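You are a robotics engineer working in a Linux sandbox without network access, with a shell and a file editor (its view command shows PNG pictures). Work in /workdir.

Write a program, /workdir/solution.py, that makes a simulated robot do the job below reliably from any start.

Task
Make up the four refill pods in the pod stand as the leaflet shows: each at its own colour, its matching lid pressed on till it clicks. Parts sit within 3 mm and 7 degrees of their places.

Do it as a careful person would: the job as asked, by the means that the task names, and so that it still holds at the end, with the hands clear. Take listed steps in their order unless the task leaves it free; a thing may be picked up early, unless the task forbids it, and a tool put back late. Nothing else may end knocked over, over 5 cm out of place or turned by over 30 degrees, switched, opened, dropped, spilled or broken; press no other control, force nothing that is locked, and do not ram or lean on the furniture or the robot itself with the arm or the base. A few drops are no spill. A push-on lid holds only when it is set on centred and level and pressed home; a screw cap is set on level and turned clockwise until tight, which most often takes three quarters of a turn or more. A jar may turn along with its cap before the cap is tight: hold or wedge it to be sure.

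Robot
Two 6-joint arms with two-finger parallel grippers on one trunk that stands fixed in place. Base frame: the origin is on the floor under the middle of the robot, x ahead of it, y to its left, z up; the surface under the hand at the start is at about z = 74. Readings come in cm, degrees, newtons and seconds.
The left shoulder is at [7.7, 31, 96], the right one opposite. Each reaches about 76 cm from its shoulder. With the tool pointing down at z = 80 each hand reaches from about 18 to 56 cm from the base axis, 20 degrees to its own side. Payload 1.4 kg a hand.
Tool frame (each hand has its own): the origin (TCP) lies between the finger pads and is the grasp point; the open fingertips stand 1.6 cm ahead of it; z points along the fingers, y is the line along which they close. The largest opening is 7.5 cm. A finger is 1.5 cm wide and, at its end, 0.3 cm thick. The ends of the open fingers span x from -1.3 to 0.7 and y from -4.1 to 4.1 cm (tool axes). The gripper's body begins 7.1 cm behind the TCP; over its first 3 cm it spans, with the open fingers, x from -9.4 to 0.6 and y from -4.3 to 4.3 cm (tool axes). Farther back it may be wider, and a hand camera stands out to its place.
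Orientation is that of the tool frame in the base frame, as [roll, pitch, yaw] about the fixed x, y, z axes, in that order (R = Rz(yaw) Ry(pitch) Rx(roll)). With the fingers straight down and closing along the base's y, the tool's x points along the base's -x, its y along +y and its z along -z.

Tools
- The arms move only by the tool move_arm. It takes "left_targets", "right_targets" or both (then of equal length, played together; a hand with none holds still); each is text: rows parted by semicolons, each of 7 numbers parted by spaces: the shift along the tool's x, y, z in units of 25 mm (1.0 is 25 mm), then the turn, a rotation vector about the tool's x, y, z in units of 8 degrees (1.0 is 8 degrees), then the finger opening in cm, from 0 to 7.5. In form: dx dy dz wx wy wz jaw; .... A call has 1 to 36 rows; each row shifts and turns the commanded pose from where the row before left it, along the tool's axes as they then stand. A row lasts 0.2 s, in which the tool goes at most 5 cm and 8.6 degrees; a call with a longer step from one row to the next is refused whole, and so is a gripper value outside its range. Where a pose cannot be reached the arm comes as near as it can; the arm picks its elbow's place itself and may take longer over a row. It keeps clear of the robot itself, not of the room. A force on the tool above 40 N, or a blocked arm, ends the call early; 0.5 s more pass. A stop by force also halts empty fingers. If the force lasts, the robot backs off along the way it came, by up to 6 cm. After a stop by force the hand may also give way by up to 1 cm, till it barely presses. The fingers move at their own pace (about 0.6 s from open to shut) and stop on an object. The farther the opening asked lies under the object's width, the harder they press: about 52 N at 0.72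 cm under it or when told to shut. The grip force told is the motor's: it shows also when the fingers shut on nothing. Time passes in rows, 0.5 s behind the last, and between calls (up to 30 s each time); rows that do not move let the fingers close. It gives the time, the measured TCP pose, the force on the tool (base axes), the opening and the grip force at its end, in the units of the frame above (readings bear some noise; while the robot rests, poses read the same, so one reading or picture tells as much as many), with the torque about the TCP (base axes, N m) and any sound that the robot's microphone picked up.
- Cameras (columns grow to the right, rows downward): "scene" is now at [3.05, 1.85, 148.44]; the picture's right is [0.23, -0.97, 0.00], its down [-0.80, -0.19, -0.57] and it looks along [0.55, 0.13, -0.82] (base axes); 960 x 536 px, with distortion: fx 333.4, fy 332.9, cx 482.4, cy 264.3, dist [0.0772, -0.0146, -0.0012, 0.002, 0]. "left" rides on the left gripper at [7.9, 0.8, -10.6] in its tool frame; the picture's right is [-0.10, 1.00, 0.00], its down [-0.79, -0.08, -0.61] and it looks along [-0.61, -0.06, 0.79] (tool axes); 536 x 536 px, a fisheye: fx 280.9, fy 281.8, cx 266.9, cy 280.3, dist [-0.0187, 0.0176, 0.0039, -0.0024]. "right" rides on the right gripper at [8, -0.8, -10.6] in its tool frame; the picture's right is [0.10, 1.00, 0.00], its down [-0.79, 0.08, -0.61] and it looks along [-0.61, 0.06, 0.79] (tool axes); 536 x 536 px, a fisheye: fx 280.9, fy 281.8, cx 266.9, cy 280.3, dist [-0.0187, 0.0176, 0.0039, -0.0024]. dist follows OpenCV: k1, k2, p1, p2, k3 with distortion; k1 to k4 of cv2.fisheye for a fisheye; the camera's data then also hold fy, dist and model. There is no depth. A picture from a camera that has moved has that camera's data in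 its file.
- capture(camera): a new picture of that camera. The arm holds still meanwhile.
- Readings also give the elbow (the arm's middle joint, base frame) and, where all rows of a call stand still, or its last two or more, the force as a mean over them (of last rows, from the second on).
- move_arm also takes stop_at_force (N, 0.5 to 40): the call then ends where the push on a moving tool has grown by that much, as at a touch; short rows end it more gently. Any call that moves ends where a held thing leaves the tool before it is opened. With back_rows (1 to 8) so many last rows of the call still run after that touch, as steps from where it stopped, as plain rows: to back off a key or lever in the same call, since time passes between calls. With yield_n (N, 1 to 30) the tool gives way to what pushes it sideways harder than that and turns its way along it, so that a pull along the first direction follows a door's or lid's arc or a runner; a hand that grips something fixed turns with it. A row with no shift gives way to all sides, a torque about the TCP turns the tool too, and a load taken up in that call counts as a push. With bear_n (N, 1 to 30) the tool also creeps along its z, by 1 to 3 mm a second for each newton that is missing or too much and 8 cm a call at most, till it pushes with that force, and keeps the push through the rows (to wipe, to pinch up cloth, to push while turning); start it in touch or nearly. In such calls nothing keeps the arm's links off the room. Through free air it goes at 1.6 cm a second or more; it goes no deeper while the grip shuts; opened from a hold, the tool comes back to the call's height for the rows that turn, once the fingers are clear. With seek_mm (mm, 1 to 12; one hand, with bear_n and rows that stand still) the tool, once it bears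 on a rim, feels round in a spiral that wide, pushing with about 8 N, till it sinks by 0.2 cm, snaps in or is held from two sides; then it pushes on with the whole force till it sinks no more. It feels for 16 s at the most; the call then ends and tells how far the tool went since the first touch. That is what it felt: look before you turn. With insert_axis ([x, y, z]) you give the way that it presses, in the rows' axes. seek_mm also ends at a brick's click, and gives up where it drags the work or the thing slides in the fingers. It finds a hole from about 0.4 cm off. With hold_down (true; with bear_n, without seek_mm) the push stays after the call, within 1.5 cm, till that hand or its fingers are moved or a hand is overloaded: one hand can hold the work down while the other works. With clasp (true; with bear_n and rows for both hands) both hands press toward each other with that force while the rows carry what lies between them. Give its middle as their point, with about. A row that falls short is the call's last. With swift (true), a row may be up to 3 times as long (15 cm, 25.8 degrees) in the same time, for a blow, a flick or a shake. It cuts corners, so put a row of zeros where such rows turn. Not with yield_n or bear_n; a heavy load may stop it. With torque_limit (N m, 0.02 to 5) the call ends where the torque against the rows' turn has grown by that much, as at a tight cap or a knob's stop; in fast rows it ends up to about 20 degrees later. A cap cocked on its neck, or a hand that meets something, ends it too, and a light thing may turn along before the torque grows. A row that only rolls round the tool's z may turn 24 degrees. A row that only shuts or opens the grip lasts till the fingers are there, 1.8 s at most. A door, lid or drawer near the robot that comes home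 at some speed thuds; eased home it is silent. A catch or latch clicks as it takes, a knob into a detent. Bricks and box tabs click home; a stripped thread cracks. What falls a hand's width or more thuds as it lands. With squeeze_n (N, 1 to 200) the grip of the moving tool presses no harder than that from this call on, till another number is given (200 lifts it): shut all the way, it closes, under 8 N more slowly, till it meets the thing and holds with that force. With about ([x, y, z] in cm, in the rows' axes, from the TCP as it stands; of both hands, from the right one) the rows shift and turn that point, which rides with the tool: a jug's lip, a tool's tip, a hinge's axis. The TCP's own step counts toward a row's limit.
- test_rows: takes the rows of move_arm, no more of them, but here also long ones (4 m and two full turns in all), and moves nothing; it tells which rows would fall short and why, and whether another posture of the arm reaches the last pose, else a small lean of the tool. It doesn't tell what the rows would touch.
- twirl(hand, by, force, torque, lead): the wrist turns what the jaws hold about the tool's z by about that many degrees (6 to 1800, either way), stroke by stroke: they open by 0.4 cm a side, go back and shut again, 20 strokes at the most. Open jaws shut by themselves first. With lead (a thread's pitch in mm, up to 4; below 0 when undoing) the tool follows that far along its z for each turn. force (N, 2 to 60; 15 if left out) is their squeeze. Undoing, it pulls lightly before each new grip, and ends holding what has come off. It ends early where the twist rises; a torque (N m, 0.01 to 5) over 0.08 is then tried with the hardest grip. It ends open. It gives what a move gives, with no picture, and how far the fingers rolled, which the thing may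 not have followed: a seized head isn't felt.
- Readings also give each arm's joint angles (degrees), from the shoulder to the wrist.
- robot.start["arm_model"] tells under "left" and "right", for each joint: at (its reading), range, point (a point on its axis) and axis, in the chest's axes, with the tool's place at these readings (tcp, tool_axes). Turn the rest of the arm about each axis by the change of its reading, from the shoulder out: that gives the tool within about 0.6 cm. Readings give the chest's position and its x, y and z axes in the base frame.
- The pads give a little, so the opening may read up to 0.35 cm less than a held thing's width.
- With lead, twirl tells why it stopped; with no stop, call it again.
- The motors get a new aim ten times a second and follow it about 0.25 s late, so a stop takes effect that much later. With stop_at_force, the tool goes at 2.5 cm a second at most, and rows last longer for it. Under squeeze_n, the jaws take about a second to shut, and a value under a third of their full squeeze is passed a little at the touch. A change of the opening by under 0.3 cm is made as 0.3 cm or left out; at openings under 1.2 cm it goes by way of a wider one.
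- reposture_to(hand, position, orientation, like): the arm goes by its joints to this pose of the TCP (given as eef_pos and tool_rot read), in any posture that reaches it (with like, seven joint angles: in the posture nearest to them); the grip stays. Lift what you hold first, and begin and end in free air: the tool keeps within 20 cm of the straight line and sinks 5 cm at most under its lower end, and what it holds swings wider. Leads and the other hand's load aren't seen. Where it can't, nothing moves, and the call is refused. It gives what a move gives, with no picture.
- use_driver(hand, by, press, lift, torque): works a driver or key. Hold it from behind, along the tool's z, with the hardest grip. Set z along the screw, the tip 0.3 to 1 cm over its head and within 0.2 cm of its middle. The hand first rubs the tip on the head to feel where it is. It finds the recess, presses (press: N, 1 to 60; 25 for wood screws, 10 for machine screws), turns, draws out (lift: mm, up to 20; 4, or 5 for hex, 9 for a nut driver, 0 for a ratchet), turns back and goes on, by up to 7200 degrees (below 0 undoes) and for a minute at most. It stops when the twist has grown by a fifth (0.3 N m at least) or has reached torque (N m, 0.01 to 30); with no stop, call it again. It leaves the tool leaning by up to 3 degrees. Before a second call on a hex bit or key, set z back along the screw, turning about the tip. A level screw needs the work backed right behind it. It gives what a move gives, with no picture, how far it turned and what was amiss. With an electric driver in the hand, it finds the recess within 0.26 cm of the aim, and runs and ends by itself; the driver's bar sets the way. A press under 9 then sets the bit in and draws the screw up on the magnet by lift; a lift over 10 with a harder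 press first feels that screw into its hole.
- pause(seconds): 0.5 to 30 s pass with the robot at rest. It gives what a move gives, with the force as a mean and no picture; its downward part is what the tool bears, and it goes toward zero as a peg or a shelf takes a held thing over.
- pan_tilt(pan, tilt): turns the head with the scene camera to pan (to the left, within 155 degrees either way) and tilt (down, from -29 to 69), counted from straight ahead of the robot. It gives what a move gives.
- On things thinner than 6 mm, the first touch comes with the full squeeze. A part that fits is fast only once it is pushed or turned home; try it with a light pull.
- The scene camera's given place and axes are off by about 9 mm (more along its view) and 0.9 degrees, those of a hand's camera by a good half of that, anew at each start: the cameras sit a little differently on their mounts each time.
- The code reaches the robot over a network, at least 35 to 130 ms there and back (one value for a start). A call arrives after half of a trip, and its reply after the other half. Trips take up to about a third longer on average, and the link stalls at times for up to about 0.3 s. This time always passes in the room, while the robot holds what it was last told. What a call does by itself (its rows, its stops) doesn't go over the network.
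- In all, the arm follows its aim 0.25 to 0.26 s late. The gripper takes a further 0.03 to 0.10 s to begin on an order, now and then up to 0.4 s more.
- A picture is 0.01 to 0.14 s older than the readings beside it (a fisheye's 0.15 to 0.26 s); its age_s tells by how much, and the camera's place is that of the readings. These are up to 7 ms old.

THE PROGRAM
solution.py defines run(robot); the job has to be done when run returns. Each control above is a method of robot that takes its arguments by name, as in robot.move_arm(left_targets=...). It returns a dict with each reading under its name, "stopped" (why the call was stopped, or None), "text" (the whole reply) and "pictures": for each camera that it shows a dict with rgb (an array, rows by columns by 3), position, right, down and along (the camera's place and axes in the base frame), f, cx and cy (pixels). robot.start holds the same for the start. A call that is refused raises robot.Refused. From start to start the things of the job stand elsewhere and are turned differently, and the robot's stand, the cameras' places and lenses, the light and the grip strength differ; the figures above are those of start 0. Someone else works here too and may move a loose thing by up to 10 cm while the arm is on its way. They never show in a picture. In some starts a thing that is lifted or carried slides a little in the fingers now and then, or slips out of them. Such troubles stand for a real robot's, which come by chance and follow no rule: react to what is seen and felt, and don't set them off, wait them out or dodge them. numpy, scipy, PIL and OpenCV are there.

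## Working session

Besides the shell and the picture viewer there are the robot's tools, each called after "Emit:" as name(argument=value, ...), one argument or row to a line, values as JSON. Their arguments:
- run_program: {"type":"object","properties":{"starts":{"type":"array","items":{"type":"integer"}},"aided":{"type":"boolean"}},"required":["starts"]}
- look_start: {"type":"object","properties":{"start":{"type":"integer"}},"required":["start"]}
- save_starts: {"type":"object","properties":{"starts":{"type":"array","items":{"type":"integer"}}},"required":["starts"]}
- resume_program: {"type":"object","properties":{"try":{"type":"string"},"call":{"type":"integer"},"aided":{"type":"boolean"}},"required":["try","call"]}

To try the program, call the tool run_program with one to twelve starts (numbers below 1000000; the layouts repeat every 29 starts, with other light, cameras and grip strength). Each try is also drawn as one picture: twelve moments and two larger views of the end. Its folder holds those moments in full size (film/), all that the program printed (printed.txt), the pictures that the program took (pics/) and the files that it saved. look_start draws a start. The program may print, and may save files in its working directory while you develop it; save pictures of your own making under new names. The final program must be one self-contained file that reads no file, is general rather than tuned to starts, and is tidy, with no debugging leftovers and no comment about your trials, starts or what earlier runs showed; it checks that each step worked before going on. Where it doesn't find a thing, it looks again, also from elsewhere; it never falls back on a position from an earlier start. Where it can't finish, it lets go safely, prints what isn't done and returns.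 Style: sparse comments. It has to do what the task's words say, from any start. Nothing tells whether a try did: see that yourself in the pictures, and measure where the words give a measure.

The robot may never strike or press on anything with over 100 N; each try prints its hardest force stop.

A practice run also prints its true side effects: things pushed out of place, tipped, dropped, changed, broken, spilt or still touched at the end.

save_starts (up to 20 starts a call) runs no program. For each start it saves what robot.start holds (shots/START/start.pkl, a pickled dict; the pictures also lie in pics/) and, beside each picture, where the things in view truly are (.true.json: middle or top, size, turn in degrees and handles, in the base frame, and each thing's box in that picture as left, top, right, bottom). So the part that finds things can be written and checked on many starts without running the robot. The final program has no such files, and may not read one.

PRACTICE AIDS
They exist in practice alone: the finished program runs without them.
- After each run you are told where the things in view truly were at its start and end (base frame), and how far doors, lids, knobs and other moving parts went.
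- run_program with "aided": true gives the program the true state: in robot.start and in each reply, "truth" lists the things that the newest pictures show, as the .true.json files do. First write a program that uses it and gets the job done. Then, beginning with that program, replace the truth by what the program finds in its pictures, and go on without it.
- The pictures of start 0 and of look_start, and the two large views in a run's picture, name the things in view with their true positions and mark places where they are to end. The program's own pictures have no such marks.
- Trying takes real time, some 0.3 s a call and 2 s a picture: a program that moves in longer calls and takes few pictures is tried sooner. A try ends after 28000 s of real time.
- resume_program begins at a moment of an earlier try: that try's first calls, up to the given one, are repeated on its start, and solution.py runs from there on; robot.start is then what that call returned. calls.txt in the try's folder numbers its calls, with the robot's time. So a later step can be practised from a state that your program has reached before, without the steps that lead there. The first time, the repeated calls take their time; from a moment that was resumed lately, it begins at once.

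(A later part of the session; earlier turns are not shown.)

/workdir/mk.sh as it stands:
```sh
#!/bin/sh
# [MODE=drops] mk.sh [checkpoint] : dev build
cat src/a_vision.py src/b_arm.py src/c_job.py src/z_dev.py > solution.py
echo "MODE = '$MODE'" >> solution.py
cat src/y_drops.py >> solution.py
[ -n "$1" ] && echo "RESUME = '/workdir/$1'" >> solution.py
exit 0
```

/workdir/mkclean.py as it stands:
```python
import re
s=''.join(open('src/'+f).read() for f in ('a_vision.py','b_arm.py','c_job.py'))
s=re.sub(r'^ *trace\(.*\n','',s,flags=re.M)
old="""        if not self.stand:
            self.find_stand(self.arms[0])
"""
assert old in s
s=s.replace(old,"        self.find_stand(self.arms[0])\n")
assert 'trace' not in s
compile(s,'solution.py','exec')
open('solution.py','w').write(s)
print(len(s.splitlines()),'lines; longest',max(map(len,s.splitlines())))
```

Emit:
run_program(
  starts=[145,141,147,138,149,153,142,160,154,167,176,174],
  aided=true,
)

```text
start 145: the program ran to its end; ended at 770 s after 459 calls; force stops 0; side effects: none; picture: runs/028_start145/film.png
truly, at the start (base frame, cm): pod stand middle [48.1, 19.7, 75.8], turned 172.0 degrees; pod cup middle [57.4, 43.5, 76.1], turned 8.0 degrees; coffee basket middle [46.9, 56.2, 76.3], turned 162.0 degrees; spreader disc middle [47.3, -2.0, 75.0], turned -21.0 degrees; pod cup middle [46.8, 65.1, 76.1], turned 8.0 degrees; coffee basket middle [49.9, 42.5, 76.3], turned 8.0 degrees; spreader disc middle [48.5, -17.3, 75.0], turned 0.0 degrees; pod cup middle [48.9, 50.0, 76.1], turned 8.0 degrees; coffee basket middle [54.4, 66.1, 76.3], turned 8.0 degrees; spreader disc middle [56.1, -9.7, 75.0], turned 0.0 degrees; pod cup middle [55.4, 58.6, 76.1], turned 8.0 degrees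; coffee basket middle [56.4, 51.0, 76.3], turned 8.0 degrees; spreader disc middle [56.1, -24.9, 75.0], turned 0.0 degrees; pod lid middle [48.5, -24.9, 75.6], turned 0.0 degrees; pod lid middle [56.1, -2.1, 75.6], turned 0.0 degrees; pod lid middle [48.5, -9.7, 75.6], turned 0.0 degrees
truly, at the end (base frame, cm): pod stand middle [48.1, 19.7, 75.8], turned 172.0 degrees; pod cup middle [59.7, 18.1, 77.7], turned -20.0 degrees; pod cup middle [52.0, 19.1, 77.7], turned -48.0 degrees; pod cup middle [44.3, 20.3, 77.7], turned -30.0 degrees; pod cup middle [36.5, 21.3, 77.7], turned -38.0 degrees; pod lid middle [59.7, 18.2, 80.1], turned 80.0 degrees; pod lid middle [52.0, 19.1, 80.0], turned 57.0 degrees; pod lid middle [44.3, 20.3, 80.0], turned 59.0 degrees; pod lid middle [36.5, 21.3, 80.0], turned 67.0 degrees; pod tray middle [52.1, 54.3, 74.6], turned -82.0 degrees; pod lid tray middle [52.3, -13.5, 74.6], turned -90.0 degrees
red pod: made up, lid clicked
yellow pod: made up, lid clicked
green pod: made up, lid clicked
blue pod: made up, lid clicked

start 141: the program ran to its end; ended at 717 s after 469 calls; force stops 0; side effects: none; picture: runs/028_start141/film.png
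truly, at the start (base frame, cm): pod stand middle [45.6, 19.1, 75.8], turned -173.0 degrees; pod cup middle [52.1, 42.3, 76.1], turned 14.0 degrees; coffee basket middle [41.0, 55.2, 76.3], turned 14.0 degrees; spreader disc middle [43.5, -7.1, 75.0], turned 0.0 degrees; pod cup middle [39.2, 62.5, 76.1], turned 14.0 degrees; coffee basket middle [44.7, 40.4, 76.3], turned 14.0 degrees; spreader disc middle [43.5, -22.3, 75.0], turned 0.0 degrees; pod cup middle [42.9, 47.8, 76.1], turned 14.0 degrees; coffee basket middle [46.5, 64.4, 76.3], turned 14.0 degrees; spreader disc middle [52.8, -13.5, 75.0], turned -91.0 degrees; pod cup middle [48.4, 57.0, 76.1], turned 14.0 degrees; coffee basket middle [50.2, 49.6, 76.3], turned 14.0 degrees; spreader disc middle [51.1, -29.9, 75.0], turned 0.0 degrees; pod lid middle [43.5, -29.9, 75.6], turned 0.0 degrees; pod lid middle [51.1, -7.1, 75.6], turned 0.0 degrees; pod lid middle [43.5, -14.7, 75.6], turned 0.0 degrees
truly, at the end (base frame, cm): pod stand middle [45.6, 19.1, 75.8], turned -173.0 degrees; pod cup middle [57.2, 20.4, 77.7], turned -12.0 degrees; pod cup middle [49.5, 19.5, 77.7], turned -47.0 degrees; coffee basket middle [33.9, 17.7, 78.2], turned -26.0 degrees; pod cup middle [41.7, 18.6, 77.7], turned -34.0 degrees; pod cup middle [34.0, 17.7, 77.7], turned -44.0 degrees; spreader disc middle [33.9, 17.8, 80.1], turned 59.0 degrees; pod lid middle [57.2, 20.4, 80.0], turned 89.0 degrees; pod lid middle [49.5, 19.5, 80.0], turned 57.0 degrees; pod lid middle [41.7, 18.6, 80.0], turned 59.0 degrees; pod lid middle [34.0, 17.7, 80.0], turned 50.0 degrees; pod tray middle [45.6, 52.4, 74.6], turned -76.0 degrees; pod lid tray middle [47.3, -18.5, 74.6], turned -90.0 degrees
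red pod: made up, lid clicked
yellow pod: made up, lid clicked
green pod: made up, lid clicked
blue pod: made up, lid clicked

start 147: the program ran to its end; ended at 695 s after 439 calls; force stops 0; side effects: none; picture: runs/028_start147/film.png
truly, at the start (base frame, cm): pod stand middle [42.2, 15.7, 75.8], turned 98.0 degrees; pod cup middle [51.4, 40.0, 76.1], turned -2.0 degrees; coffee basket middle [42.9, 55.2, 76.3], turned -14.0 degrees; spreader disc middle [44.2, -6.8, 75.0], turned 174.0 degrees; pod cup middle [44.6, 63.0, 76.1], turned -2.0 degrees; coffee basket middle [43.8, 40.3, 76.3], turned -2.0 degrees; spreader disc middle [43.8, -22.2, 75.0], turned 3.0 degrees; pod cup middle [44.1, 47.9, 76.1], turned -2.0 degrees; coffee basket middle [52.2, 62.8, 76.3], turned -2.0 degrees; spreader disc middle [51.0, -14.2, 75.0], turned 3.0 degrees; pod cup middle [51.9, 55.2, 76.1], turned -2.0 degrees; coffee basket middle [51.7, 47.6, 76.3], turned -2.0 degrees; spreader disc middle [51.8, -29.4, 75.0], turned 3.0 degrees; pod lid middle [44.2, -29.8, 75.6], turned 3.0 degrees; pod lid middle [50.6, -6.6, 75.6], turned 3.0 degrees; pod lid middle [43.4, -14.6, 75.6], turned 3.0 degrees
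truly, at the end (base frame, cm): pod stand middle [42.2, 15.7, 75.8], turned 98.0 degrees; pod cup middle [43.9, 4.1, 77.7], turned -50.0 degrees; pod cup middle [42.8, 11.9, 77.7], turned -68.0 degrees; pod cup middle [41.6, 19.6, 77.7], turned -43.0 degrees; pod cup middle [40.4, 27.4, 77.7], turned -37.0 degrees; pod lid middle [43.9, 4.1, 80.0], turned 46.0 degrees; pod lid middle [42.8, 11.9, 80.0], turned 24.0 degrees; pod lid middle [41.6, 19.6, 80.0], turned 63.0 degrees; pod lid middle [40.4, 27.4, 80.0], turned 86.0 degrees; pod lid tray middle [47.4, -18.2, 74.6], turned -87.0 degrees; pod tray middle [48.0, 51.5, 74.6], turned -92.0 degrees
red pod: made up, lid clicked
yellow pod: made up, lid clicked
green pod: made up, lid clicked
blue pod: made up, lid clicked

start 138: the program ran to its end; ended at 684 s after 433 calls; force stops 0; side effects: none; picture: runs/028_start138/film.png
truly, at the start (base frame, cm): pod stand middle [46.6, 9.9, 75.8], turned -157.0 degrees; pod cup middle [51.1, 34.3, 76.1], turned -2.0 degrees; coffee basket middle [45.7, 49.5, 76.3], turned 129.0 degrees; spreader disc middle [43.5, -12.1, 75.0], turned 0.0 degrees; pod cup middle [44.3, 57.4, 76.1], turned -2.0 degrees; coffee basket middle [43.5, 34.6, 76.3], turned -2.0 degrees; spreader disc middle [43.5, -27.3, 75.0], turned 0.0 degrees; pod cup middle [43.8, 42.2, 76.1], turned -2.0 degrees; coffee basket middle [51.9, 57.1, 76.3], turned -2.0 degrees; spreader disc middle [52.0, -20.8, 75.0], turned 122.0 degrees; pod cup middle [53.1, 51.1, 76.1], turned 79.0 degrees; coffee basket middle [51.4, 41.9, 76.3], turned -2.0 degrees; spreader disc middle [51.1, -34.9, 75.0], turned 0.0 degrees; pod lid middle [43.5, -34.9, 75.6], turned 0.0 degrees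; pod lid middle [51.1, -12.1, 75.6], turned 0.0 degrees; pod lid middle [43.5, -19.7, 75.6], turned 0.0 degrees
truly, at the end (base frame, cm): pod stand middle [46.6, 9.9, 75.8], turned -157.0 degrees; pod cup middle [57.4, 14.6, 77.7], turned -23.0 degrees; coffee basket middle [43.1, 8.4, 78.2], turned 71.0 degrees; pod cup middle [50.1, 11.5, 77.7], turned -67.0 degrees; coffee basket middle [35.9, 5.4, 78.2], turned -53.0 degrees; spreader disc middle [35.9, 5.5, 80.1], turned 39.0 degrees; pod cup middle [43.1, 8.4, 77.7], turned -50.0 degrees; pod cup middle [35.9, 5.4, 77.7], turned 13.0 degrees; spreader disc middle [43.1, 8.3, 80.1], turned 53.0 degrees; pod lid middle [57.4, 14.6, 80.0], turned 101.0 degrees; pod lid middle [50.1, 11.5, 80.0], turned 52.0 degrees; pod lid middle [43.1, 8.4, 80.0], turned 29.0 degrees; pod lid middle [35.9, 5.4, 80.0], turned 46.0 degrees; pod tray middle [47.7, 45.8, 74.6], turned -92.0 degrees; pod lid tray middle [47.3, -23.5, 74.6], turned -90.0 degrees
red pod: made up, lid clicked
yellow pod: made up, lid clicked
green pod: made up, lid clicked
blue pod: made up, lid clicked

start 149: the program ran to its end; ended at 683 s after 437 calls; force stops 0; side effects: none; picture: runs/028_start149/film.png
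truly, at the start (base frame, cm): pod stand middle [43.4, 10.1, 75.8], turned -154.0 degrees; pod cup middle [52.8, 31.3, 76.1], turned -2.0 degrees; coffee basket middle [45.8, 48.3, 76.3], turned -79.0 degrees; spreader disc middle [43.5, -12.1, 75.0], turned 0.0 degrees; pod cup middle [45.9, 54.3, 76.1], turned -2.0 degrees; coffee basket middle [45.2, 31.5, 76.3], turned -2.0 degrees; spreader disc middle [43.5, -27.3, 75.0], turned 0.0 degrees; pod cup middle [45.4, 39.1, 76.1], turned -2.0 degrees; coffee basket middle [53.5, 54.1, 76.3], turned -2.0 degrees; spreader disc middle [51.1, -19.7, 75.0], turned 0.0 degrees; pod cup middle [53.2, 46.5, 76.1], turned -2.0 degrees; coffee basket middle [53.0, 38.9, 76.3], turned -2.0 degrees; spreader disc middle [51.1, -34.9, 75.0], turned 0.0 degrees; pod lid middle [43.5, -34.9, 75.6], turned 0.0 degrees; pod lid middle [51.1, -12.1, 75.6], turned 0.0 degrees; pod lid middle [43.5, -19.7, 75.6], turned 0.0 degrees
truly, at the end (base frame, cm): pod stand middle [43.4, 10.1, 75.8], turned -154.0 degrees; pod cup middle [53.9, 15.2, 77.7], turned -20.0 degrees; coffee basket middle [39.9, 8.4, 78.2], turned -139.0 degrees; pod cup middle [46.9, 11.8, 77.7], turned -74.0 degrees; coffee basket middle [33.0, 5.0, 78.2], turned -45.0 degrees; spreader disc middle [33.1, 5.1, 80.1], turned 44.0 degrees; pod cup middle [40.0, 8.4, 77.7], turned -48.0 degrees; pod cup middle [33.0, 5.0, 77.7], turned -65.0 degrees; spreader disc middle [39.9, 8.5, 80.1], turned 51.0 degrees; pod lid middle [53.9, 15.2, 80.0], turned 54.0 degrees; pod lid middle [46.9, 11.8, 80.0], turned 51.0 degrees; pod lid middle [40.0, 8.4, 80.0], turned 34.0 degrees; pod lid middle [33.0, 5.0, 80.0], turned 48.0 degrees; pod lid tray middle [47.3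, -23.5, 74.6], turned -90.0 degrees; pod tray middle [49.3, 42.8, 74.6], turned -92.0 degrees
red pod: made up, lid clicked
yellow pod: made up, lid clicked
green pod: made up, lid clicked
blue pod: made up, lid clicked

start 153: the program ran to its end; ended at 708 s after 463 calls; force stops 0; side effects: none; picture: runs/028_start153/film.png
truly, at the start (base frame, cm): pod stand middle [48.8, 9.9, 75.8], turned 53.0 degrees; pod cup middle [55.9, 33.0, 76.1], turned 6.0 degrees; coffee basket middle [46.8, 47.3, 76.3], turned 6.0 degrees; spreader disc middle [48.5, -12.1, 75.0], turned 0.0 degrees; pod cup middle [46.0, 54.9, 76.1], turned 6.0 degrees; coffee basket middle [48.4, 32.2, 76.3], turned 6.0 degrees; spreader disc middle [48.5, -27.3, 75.0], turned 0.0 degrees; pod cup middle [47.6, 39.8, 76.1], turned 6.0 degrees; coffee basket middle [53.5, 55.7, 76.3], turned 6.0 degrees; spreader disc middle [56.1, -19.7, 75.0], turned 0.0 degrees; pod cup middle [54.3, 48.1, 76.1], turned 6.0 degrees; coffee basket middle [53.5, 40.0, 76.3], turned -1.0 degrees; spreader disc middle [56.1, -34.9, 75.0], turned 0.0 degrees; pod lid middle [48.5, -34.9, 75.6], turned 0.0 degrees; pod lid middle [56.1, -12.1, 75.6], turned 0.0 degrees; pod lid middle [48.5, -19.7, 75.6], turned 0.0 degrees
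truly, at the end (base frame, cm): pod stand middle [48.8, 9.9, 75.8], turned 53.0 degrees; pod cup middle [41.8, 0.6, 77.7], turned -37.0 degrees; coffee basket middle [46.5, 6.9, 78.2], turned -48.0 degrees; pod cup middle [46.5, 6.8, 77.7], turned -57.0 degrees; coffee basket middle [41.8, 0.7, 78.2], turned -33.0 degrees; spreader disc middle [41.8, 0.7, 80.1], turned 34.0 degrees; pod cup middle [51.2, 13.0, 77.7], turned -37.0 degrees; pod cup middle [55.8, 19.2, 77.7], turned -71.0 degrees; spreader disc middle [46.6, 7.0, 80.1], turned 44.0 degrees; pod lid middle [41.8, 0.6, 80.0], turned 50.0 degrees; pod lid middle [46.5, 6.8, 80.0], turned 23.0 degrees; pod lid middle [51.2, 13.0, 80.0], turned 64.0 degrees; pod lid middle [55.8, 19.2, 80.0], turned 88.0 degrees; pod tray middle [50.9, 43.9, 74.6], turned -84.0 degrees; pod lid tray middle [52.3, -23.5, 74.6], turned -90.0 degrees
Trouble: a cup has left its place
red pod: made up, lid clicked
yellow pod: made up, lid clicked
green pod: made up, lid clicked
blue pod: made up, lid clicked

start 142: the program ran to its end; ended at 718 s after 434 calls; force stops 0; side effects: none; picture: runs/028_start142/film.png
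truly, at the start (base frame, cm): pod stand middle [40.6, 6.4, 75.8], turned -1.0 degrees; pod cup middle [53.6, 31.6, 76.1], turned 2.0 degrees; coffee basket middle [45.6, 46.6, 76.3], turned 2.0 degrees; spreader disc middle [43.5, -12.1, 75.0], turned 0.0 degrees; pod cup middle [45.3, 54.2, 76.1], turned 2.0 degrees; coffee basket middle [46.0, 31.4, 76.3], turned 2.0 degrees; spreader disc middle [43.5, -27.3, 75.0], turned 0.0 degrees; pod cup middle [45.8, 39.0, 76.1], turned 2.0 degrees; coffee basket middle [52.9, 54.4, 76.3], turned 2.0 degrees; spreader disc middle [51.1, -19.7, 75.0], turned 0.0 degrees; pod cup middle [53.2, 46.8, 76.1], turned 2.0 degrees; coffee basket middle [53.4, 39.2, 76.3], turned 2.0 degrees; spreader disc middle [51.1, -34.9, 75.0], turned 0.0 degrees; pod lid middle [43.5, -34.9, 75.6], turned 0.0 degrees; pod lid middle [51.1, -12.1, 75.6], turned 0.0 degrees; pod lid middle [43.5, -19.7, 75.6], turned 0.0 degrees
truly, at the end (base frame, cm): pod stand middle [40.6, 6.4, 75.8], turned -1.0 degrees; pod cup middle [29.0, 6.6, 77.7], turned -46.0 degrees; coffee basket middle [44.6, 6.4, 78.2], turned -52.0 degrees; pod cup middle [36.8, 6.5, 77.7], turned -68.0 degrees; coffee basket middle [36.8, 6.6, 78.2], turned -39.0 degrees; pod cup middle [44.6, 6.3, 77.7], turned 134.0 degrees; spreader disc middle [44.6, 6.3, 80.1], turned 33.0 degrees; pod cup middle [52.3, 6.2, 77.7], turned -45.0 degrees; spreader disc middle [36.9, 6.6, 80.1], turned 57.0 degrees; pod lid middle [29.0, 6.6, 80.0], turned 65.0 degrees; pod lid middle [36.8, 6.5, 80.1], turned 28.0 degrees; pod lid middle [44.6, 6.3, 80.0], turned 29.0 degrees; pod lid middle [52.3, 6.2, 80.0], turned 68.0 degrees; pod lid tray middle [47.3, -23.5, 74.6], turned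 -90.0 degrees; pod tray middle [49.5, 42.9, 74.6], turned -88.0 degrees
Trouble: the green cup slipped out of the hand
Trouble: the basket slipped out of the hand
red pod: made up, lid clicked
yellow pod: made up, lid clicked
green pod: made up, lid clicked
blue pod: made up, lid clicked

start 160: the program ran to its end; ended at 759 s after 475 calls; force stops 0; side effects: none; picture: runs/028_start160/film.png
truly, at the start (base frame, cm): pod stand middle [45.8, 19.0, 75.8], turned -41.0 degrees; pod cup middle [54.8, 42.1, 76.1], turned 5.0 degrees; coffee basket middle [46.0, 56.6, 76.3], turned 5.0 degrees; spreader disc middle [43.6, -3.9, 75.0], turned -167.0 degrees; pod cup middle [45.4, 64.2, 76.1], turned 5.0 degrees; coffee basket middle [47.2, 41.5, 76.3], turned 5.0 degrees; spreader disc middle [43.5, -17.3, 75.0], turned 0.0 degrees; pod cup middle [46.6, 49.1, 76.1], turned 5.0 degrees; coffee basket middle [53.0, 64.8, 76.3], turned 5.0 degrees; spreader disc middle [51.1, -9.7, 75.0], turned 0.0 degrees; pod cup middle [52.1, 58.0, 76.1], turned -168.0 degrees; coffee basket middle [54.2, 49.7, 76.3], turned 5.0 degrees; spreader disc middle [51.1, -24.9, 75.0], turned 0.0 degrees; pod lid middle [43.5, -24.9, 75.6], turned 0.0 degrees; pod lid middle [51.1, -2.1, 75.6], turned 0.0 degrees; pod lid middle [43.5, -9.7, 75.6], turned 0.0 degrees
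truly, at the end (base frame, cm): pod stand middle [45.8, 19.0, 75.8], turned -41.0 degrees; pod cup middle [37.0, 26.7, 77.7], turned -15.0 degrees; pod cup middle [42.9, 21.6, 77.7], turned -48.0 degrees; pod cup middle [48.7, 16.4, 77.7], turned -41.0 degrees; pod cup middle [54.6, 11.3, 77.7], turned 158.0 degrees; pod lid middle [37.0, 26.7, 80.0], turned 77.0 degrees; pod lid middle [42.9, 21.6, 80.0], turned 53.0 degrees; pod lid middle [48.7, 16.4, 80.0], turned 29.0 degrees; pod lid middle [54.6, 11.3, 80.0], turned 60.0 degrees; pod lid tray middle [47.3, -13.5, 74.6], turned -90.0 degrees; pod tray middle [50.1, 53.2, 74.6], turned -85.0 degrees
Trouble: a cup has left its place
red pod: made up, lid clicked
yellow pod: made up, lid clicked
green pod: made up, lid clicked
blue pod: made up, lid clicked

start 154: the program ran to its end; ended at 703 s after 435 calls; force stops 0; side effects: none; picture: runs/028_start154/film.png
truly, at the start (base frame, cm): pod stand middle [41.9, 13.8, 75.8], turned -19.0 degrees; pod cup middle [54.2, 40.4, 76.1], turned 1.0 degrees; coffee basket middle [46.3, 55.4, 76.3], turned 1.0 degrees; spreader disc middle [45.9, -7.4, 75.0], turned -5.0 degrees; pod cup middle [46.2, 63.0, 76.1], turned 1.0 degrees; coffee basket middle [46.6, 40.2, 76.3], turned 1.0 degrees; spreader disc middle [44.5, -22.6, 75.0], turned -5.0 degrees; pod cup middle [46.4, 47.8, 76.1], turned 1.0 degrees; coffee basket middle [53.8, 63.2, 76.3], turned 1.0 degrees; spreader disc middle [52.8, -15.7, 75.0], turned -5.0 degrees; pod cup middle [53.9, 55.6, 76.1], turned 1.0 degrees; coffee basket middle [53.6, 49.1, 76.3], turned 84.0 degrees; spreader disc middle [51.4, -30.8, 75.0], turned -5.0 degrees; pod lid middle [43.9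, -30.1, 75.6], turned -5.0 degrees; pod lid middle [53.5, -8.1, 75.6], turned -5.0 degrees; pod lid middle [45.7, -13.2, 75.6], turned 83.0 degrees
truly, at the end (base frame, cm): pod stand middle [41.9, 13.8, 75.8], turned -19.0 degrees; pod cup middle [30.9, 17.5, 77.7], turned -39.0 degrees; coffee basket middle [38.3, 15.1, 78.2], turned -56.0 degrees; pod cup middle [38.3, 15.1, 77.7], turned -62.0 degrees; coffee basket middle [30.9, 17.5, 78.2], turned -41.0 degrees; spreader disc middle [38.4, 15.0, 80.1], turned 58.0 degrees; pod cup middle [45.7, 12.6, 77.7], turned -47.0 degrees; pod cup middle [53.1, 10.1, 77.7], turned -65.0 degrees; spreader disc middle [30.8, 17.5, 80.1], turned 55.0 degrees; pod lid middle [30.9, 17.5, 80.0], turned 57.0 degrees; pod lid middle [38.3, 15.1, 80.0], turned 24.0 degrees; pod lid middle [45.7, 12.6, 80.0], turned 135.0 degrees; pod lid middle [53.1, 10.1, 80.0], turned 64.0 degrees; pod lid tray middle [48.7, -19.1, 74.6], turned -95.0 degrees; pod tray middle [50.2, 51.7, 74.6], turned -89.0 degrees
red pod: made up, lid clicked
yellow pod: made up, lid clicked
green pod: made up, lid clicked
blue pod: made up, lid clicked

start 167: the program ran to its end; ended at 683 s after 441 calls; force stops 0; side effects: none; picture: runs/028_start167/film.png
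truly, at the start (base frame, cm): pod stand middle [46.6, 9.9, 75.8], turned -157.0 degrees; pod cup middle [51.1, 34.3, 76.1], turned -2.0 degrees; coffee basket middle [45.7, 49.5, 76.3], turned 129.0 degrees; spreader disc middle [43.5, -12.1, 75.0], turned 0.0 degrees; pod cup middle [44.3, 57.4, 76.1], turned -2.0 degrees; coffee basket middle [43.5, 34.6, 76.3], turned -2.0 degrees; spreader disc middle [43.5, -27.3, 75.0], turned 0.0 degrees; pod cup middle [43.8, 42.2, 76.1], turned -2.0 degrees; coffee basket middle [51.9, 57.1, 76.3], turned -2.0 degrees; spreader disc middle [52.0, -20.8, 75.0], turned 122.0 degrees; pod cup middle [53.1, 51.1, 76.1], turned 79.0 degrees; coffee basket middle [51.4, 41.9, 76.3], turned -2.0 degrees; spreader disc middle [51.1, -34.9, 75.0], turned 0.0 degrees; pod lid middle [43.5, -34.9, 75.6], turned 0.0 degrees; pod lid middle [51.1, -12.1, 75.6], turned 0.0 degrees; pod lid middle [43.5, -19.7, 75.6], turned 0.0 degrees
truly, at the end (base frame, cm): pod stand middle [46.6, 9.9, 75.8], turned -157.0 degrees; pod cup middle [57.4, 14.6, 77.7], turned -58.0 degrees; coffee basket middle [43.0, 8.5, 78.2], turned 69.0 degrees; pod cup middle [50.2, 11.5, 77.7], turned -61.0 degrees; coffee basket middle [35.9, 5.4, 78.2], turned -51.0 degrees; spreader disc middle [36.0, 5.4, 80.1], turned 43.0 degrees; pod cup middle [43.1, 8.4, 77.7], turned -51.0 degrees; pod cup middle [35.9, 5.3, 77.7], turned 15.0 degrees; spreader disc middle [43.1, 8.5, 80.1], turned 53.0 degrees; pod lid middle [57.4, 14.6, 80.0], turned 83.0 degrees; pod lid middle [50.3, 11.5, 80.1], turned 53.0 degrees; pod lid middle [43.1, 8.4, 80.0], turned 31.0 degrees; pod lid middle [35.9, 5.3, 80.0], turned 47.0 degrees; pod tray middle [47.7, 45.8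, 74.6], turned -92.0 degrees; pod lid tray middle [47.3, -23.5, 74.6], turned -90.0 degrees
Trouble: a cup has left its place
red pod: made up, lid clicked
yellow pod: made up, lid clicked
green pod: made up, lid clicked
blue pod: made up, lid clicked

start 176: the program ran to its end; ended at 898 s after 514 calls; force stops 0; side effects: none; picture: runs/028_start176/film.png
truly, at the start (base frame, cm): pod stand middle [42.2, 15.7, 75.8], turned 98.0 degrees; pod cup middle [51.4, 40.0, 76.1], turned -2.0 degrees; coffee basket middle [42.9, 55.2, 76.3], turned -14.0 degrees; spreader disc middle [44.2, -6.8, 75.0], turned 174.0 degrees; pod cup middle [44.6, 63.0, 76.1], turned -2.0 degrees; coffee basket middle [43.8, 40.3, 76.3], turned -2.0 degrees; spreader disc middle [43.8, -22.2, 75.0], turned 3.0 degrees; pod cup middle [44.1, 47.9, 76.1], turned -2.0 degrees; coffee basket middle [52.2, 62.8, 76.3], turned -2.0 degrees; spreader disc middle [51.0, -14.2, 75.0], turned 3.0 degrees; pod cup middle [51.9, 55.2, 76.1], turned -2.0 degrees; coffee basket middle [51.7, 47.6, 76.3], turned -2.0 degrees; spreader disc middle [51.8, -29.4, 75.0], turned 3.0 degrees; pod lid middle [44.2, -29.8, 75.6], turned 3.0 degrees; pod lid middle [50.6, -6.6, 75.6], turned 3.0 degrees; pod lid middle [43.4, -14.6, 75.6], turned 3.0 degrees
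truly, at the end (base frame, cm): pod stand middle [42.2, 15.7, 75.8], turned 98.0 degrees; pod cup middle [43.9, 4.1, 77.7], turned -49.0 degrees; pod cup middle [42.8, 11.8, 77.7], turned -70.0 degrees; pod cup middle [41.6, 19.6, 77.7], turned -44.0 degrees; pod cup middle [40.4, 27.3, 77.7], turned -36.0 degrees; pod lid middle [43.9, 4.1, 80.0], turned 46.0 degrees; pod lid middle [42.8, 11.8, 80.0], turned 23.0 degrees; pod lid middle [41.6, 19.6, 80.0], turned 64.0 degrees; pod lid middle [40.4, 27.3, 80.0], turned 84.0 degrees; pod lid tray middle [47.4, -18.2, 74.6], turned -87.0 degrees; pod tray middle [48.0, 51.5, 74.6], turned -92.0 degrees
Trouble: the basket slipped out of the hand
red pod: made up, lid clicked
yellow pod: made up, lid clicked
green pod: made up, lid clicked
blue pod: made up, lid clicked

start 174: the program ran to its end; ended at 800 s after 500 calls; force stops 0; side effects: none; picture: runs/028_start174/film.png
truly, at the start (base frame, cm): pod stand middle [48.1, 19.7, 75.8], turned 172.0 degrees; pod cup middle [57.4, 43.5, 76.1], turned 8.0 degrees; coffee basket middle [46.9, 56.2, 76.3], turned 162.0 degrees; spreader disc middle [47.3, -2.0, 75.0], turned -21.0 degrees; pod cup middle [46.8, 65.1, 76.1], turned 8.0 degrees; coffee basket middle [49.9, 42.5, 76.3], turned 8.0 degrees; spreader disc middle [48.5, -17.3, 75.0], turned 0.0 degrees; pod cup middle [48.9, 50.0, 76.1], turned 8.0 degrees; coffee basket middle [54.4, 66.1, 76.3], turned 8.0 degrees; spreader disc middle [56.1, -9.7, 75.0], turned 0.0 degrees; pod cup middle [55.4, 58.6, 76.1], turned 8.0 degrees; coffee basket middle [56.4, 51.0, 76.3], turned 8.0 degrees; spreader disc middle [56.1, -24.9, 75.0], turned 0.0 degrees; pod lid middle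 [48.5, -24.9, 75.6], turned 0.0 degrees; pod lid middle [56.1, -2.1, 75.6], turned 0.0 degrees; pod lid middle [48.5, -9.7, 75.6], turned 0.0 degrees
truly, at the end (base frame, cm): pod stand middle [48.1, 19.7, 75.8], turned 172.0 degrees; pod cup middle [59.7, 18.1, 77.7], turned -19.0 degrees; pod cup middle [52.0, 19.2, 77.7], turned -48.0 degrees; pod cup middle [44.2, 20.3, 77.7], turned -30.0 degrees; pod cup middle [36.5, 21.3, 77.7], turned -38.0 degrees; pod lid middle [59.7, 18.1, 80.0], turned 80.0 degrees; pod lid middle [52.0, 19.2, 80.0], turned 11.0 degrees; pod lid middle [44.2, 20.3, 80.0], turned 93.0 degrees; pod lid middle [36.5, 21.3, 80.0], turned 70.0 degrees; pod tray middle [52.1, 54.3, 74.6], turned -82.0 degrees; pod lid tray middle [52.3, -13.5, 74.6], turned -90.0 degrees
Trouble: the disc slipped out of the hand
Trouble: the yellow lid slipped out of the hand
Trouble: a lid has left its place
red pod: made up, lid clicked
yellow pod: made up, lid clicked
green pod: made up, lid clicked
blue pod: made up, lid clicked
```

```bash
cd /workdir; rm -rf src_028; cp -r src src_028; python mkclean.py; cp solution.py clean_028.py; MODE=slips7 ./mk.sh; grep -E "fallen|TROUBLE|stopped" runs/028_start142/debug.txt runs/028_start176/debug.txt runs/028_start174/debug.txt | cut -c6-200
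```

```text
1648 lines; longest 120
028_start142/debug.txt:   #33 ['stopped in row 10 (left hand): the held thing left the tool; the commanded pose is now the measured one']
028_start142/debug.txt:#34 TROUBLE the green cup slipped out of the hand
028_start142/debug.txt:   #113 ['stopped in row 6 (left hand): the held thing left the tool; the commanded pose is now the measured one']
028_start142/debug.txt:#114 TROUBLE the basket slipped out of the hand
028_start142/debug.txt:#120 fallen basket [53.62 35.42 76.02] lean 83.0 head -75.0 m 8.65 TRUE [53.7, 34.8] [74.0, 78.3] tilt 83
028_start142/debug.txt:#123 fallen basket [54.01 35.48 76.02] lean 83.0 head -75.0 m 8.07 TRUE [53.7, 34.8] [74.0, 78.3] tilt 83
028_start142/debug.txt:#126 fallen basket [54.07 35.01 76.02] lean 83.0 head -90.0 m 9.81 TRUE [53.7, 34.8] [74.0, 78.3] tilt 83
028_start142/debug.txt:#129 fallen basket [53.97 35.41 76.02] lean 83.0 head -90.0 m 12.58 TRUE [53.7, 34.8] [74.0, 78.3] tilt 83
028_start176/debug.txt:   #132 ['stopped in row 5 (left hand): the held thing left the tool; the commanded pose is now the measured one']
028_start176/debug.txt:#133 TROUBLE the basket slipped out of the hand
028_start176/debug.txt:#139 fallen basket [53.27 57.95 76.02] lean 83.0 head 75.0 m 8.18 TRUE [53.6, 57.7] [73.7, 78.5] tilt 83
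028_start176/debug.txt:#142 fallen basket [53.47 58.24 76.02] lean 83.0 head 75.0 m 7.28 TRUE [53.6, 57.7] [73.7, 78.5] tilt 83
028_start176/debug.txt:#145 fallen basket [53.59 57.96 76.02] lean 83.0 head 75.0 m 9.64 TRUE [53.6, 57.7] [73.7, 78.5] tilt 83
028_start176/debug.txt:#148 fallen basket [53.59 58.06 76.02] lean 83.0 head 75.0 m 9.46 TRUE [53.6, 57.7] [73.7, 78.5] tilt 83
028_start176/debug.txt:#167 fallen basket [34.44 47.95 75.62] lean 83.0 head 120.0 m 11.0 TRUE [34.1, 47.4] [73.3, 78.1] tilt 83
028_start176/debug.txt:#170 fallen basket [34.03 48.36 75.62] lean 83.0 head 120.0 m 8.55 TRUE [34.1, 47.4] [73.3, 78.1] tilt 83
028_start176/debug.txt:#173 fallen basket [34.42 48.09 75.62] lean 83.0 head 120.0 m 6.92 TRUE [34.1, 47.4] [73.3, 78.1] tilt 83
028_start176/debug.txt:#176 fallen basket [33.92 47.99 75.62] lean 83.0 head 120.0 m 9.99 TRUE [34.1, 47.4] [73.3, 78.1] tilt 83
028_start174/debug.txt:   #214 ['stopped in row 4 (left hand): the held thing left the tool; the commanded pose is now the measured one']
028_start174/debug.txt:#215 TROUBLE the disc slipped out of the hand
028_start174/debug.txt:   #369 ['stopped in row 4 (right hand): the held thing left the tool; the commanded pose is now the measured one']
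028_start174/debug.txt:#370 TROUBLE the yellow lid slipped out of the hand
028_start174/debug.txt:#408 TROUBLE a lid has left its place
```

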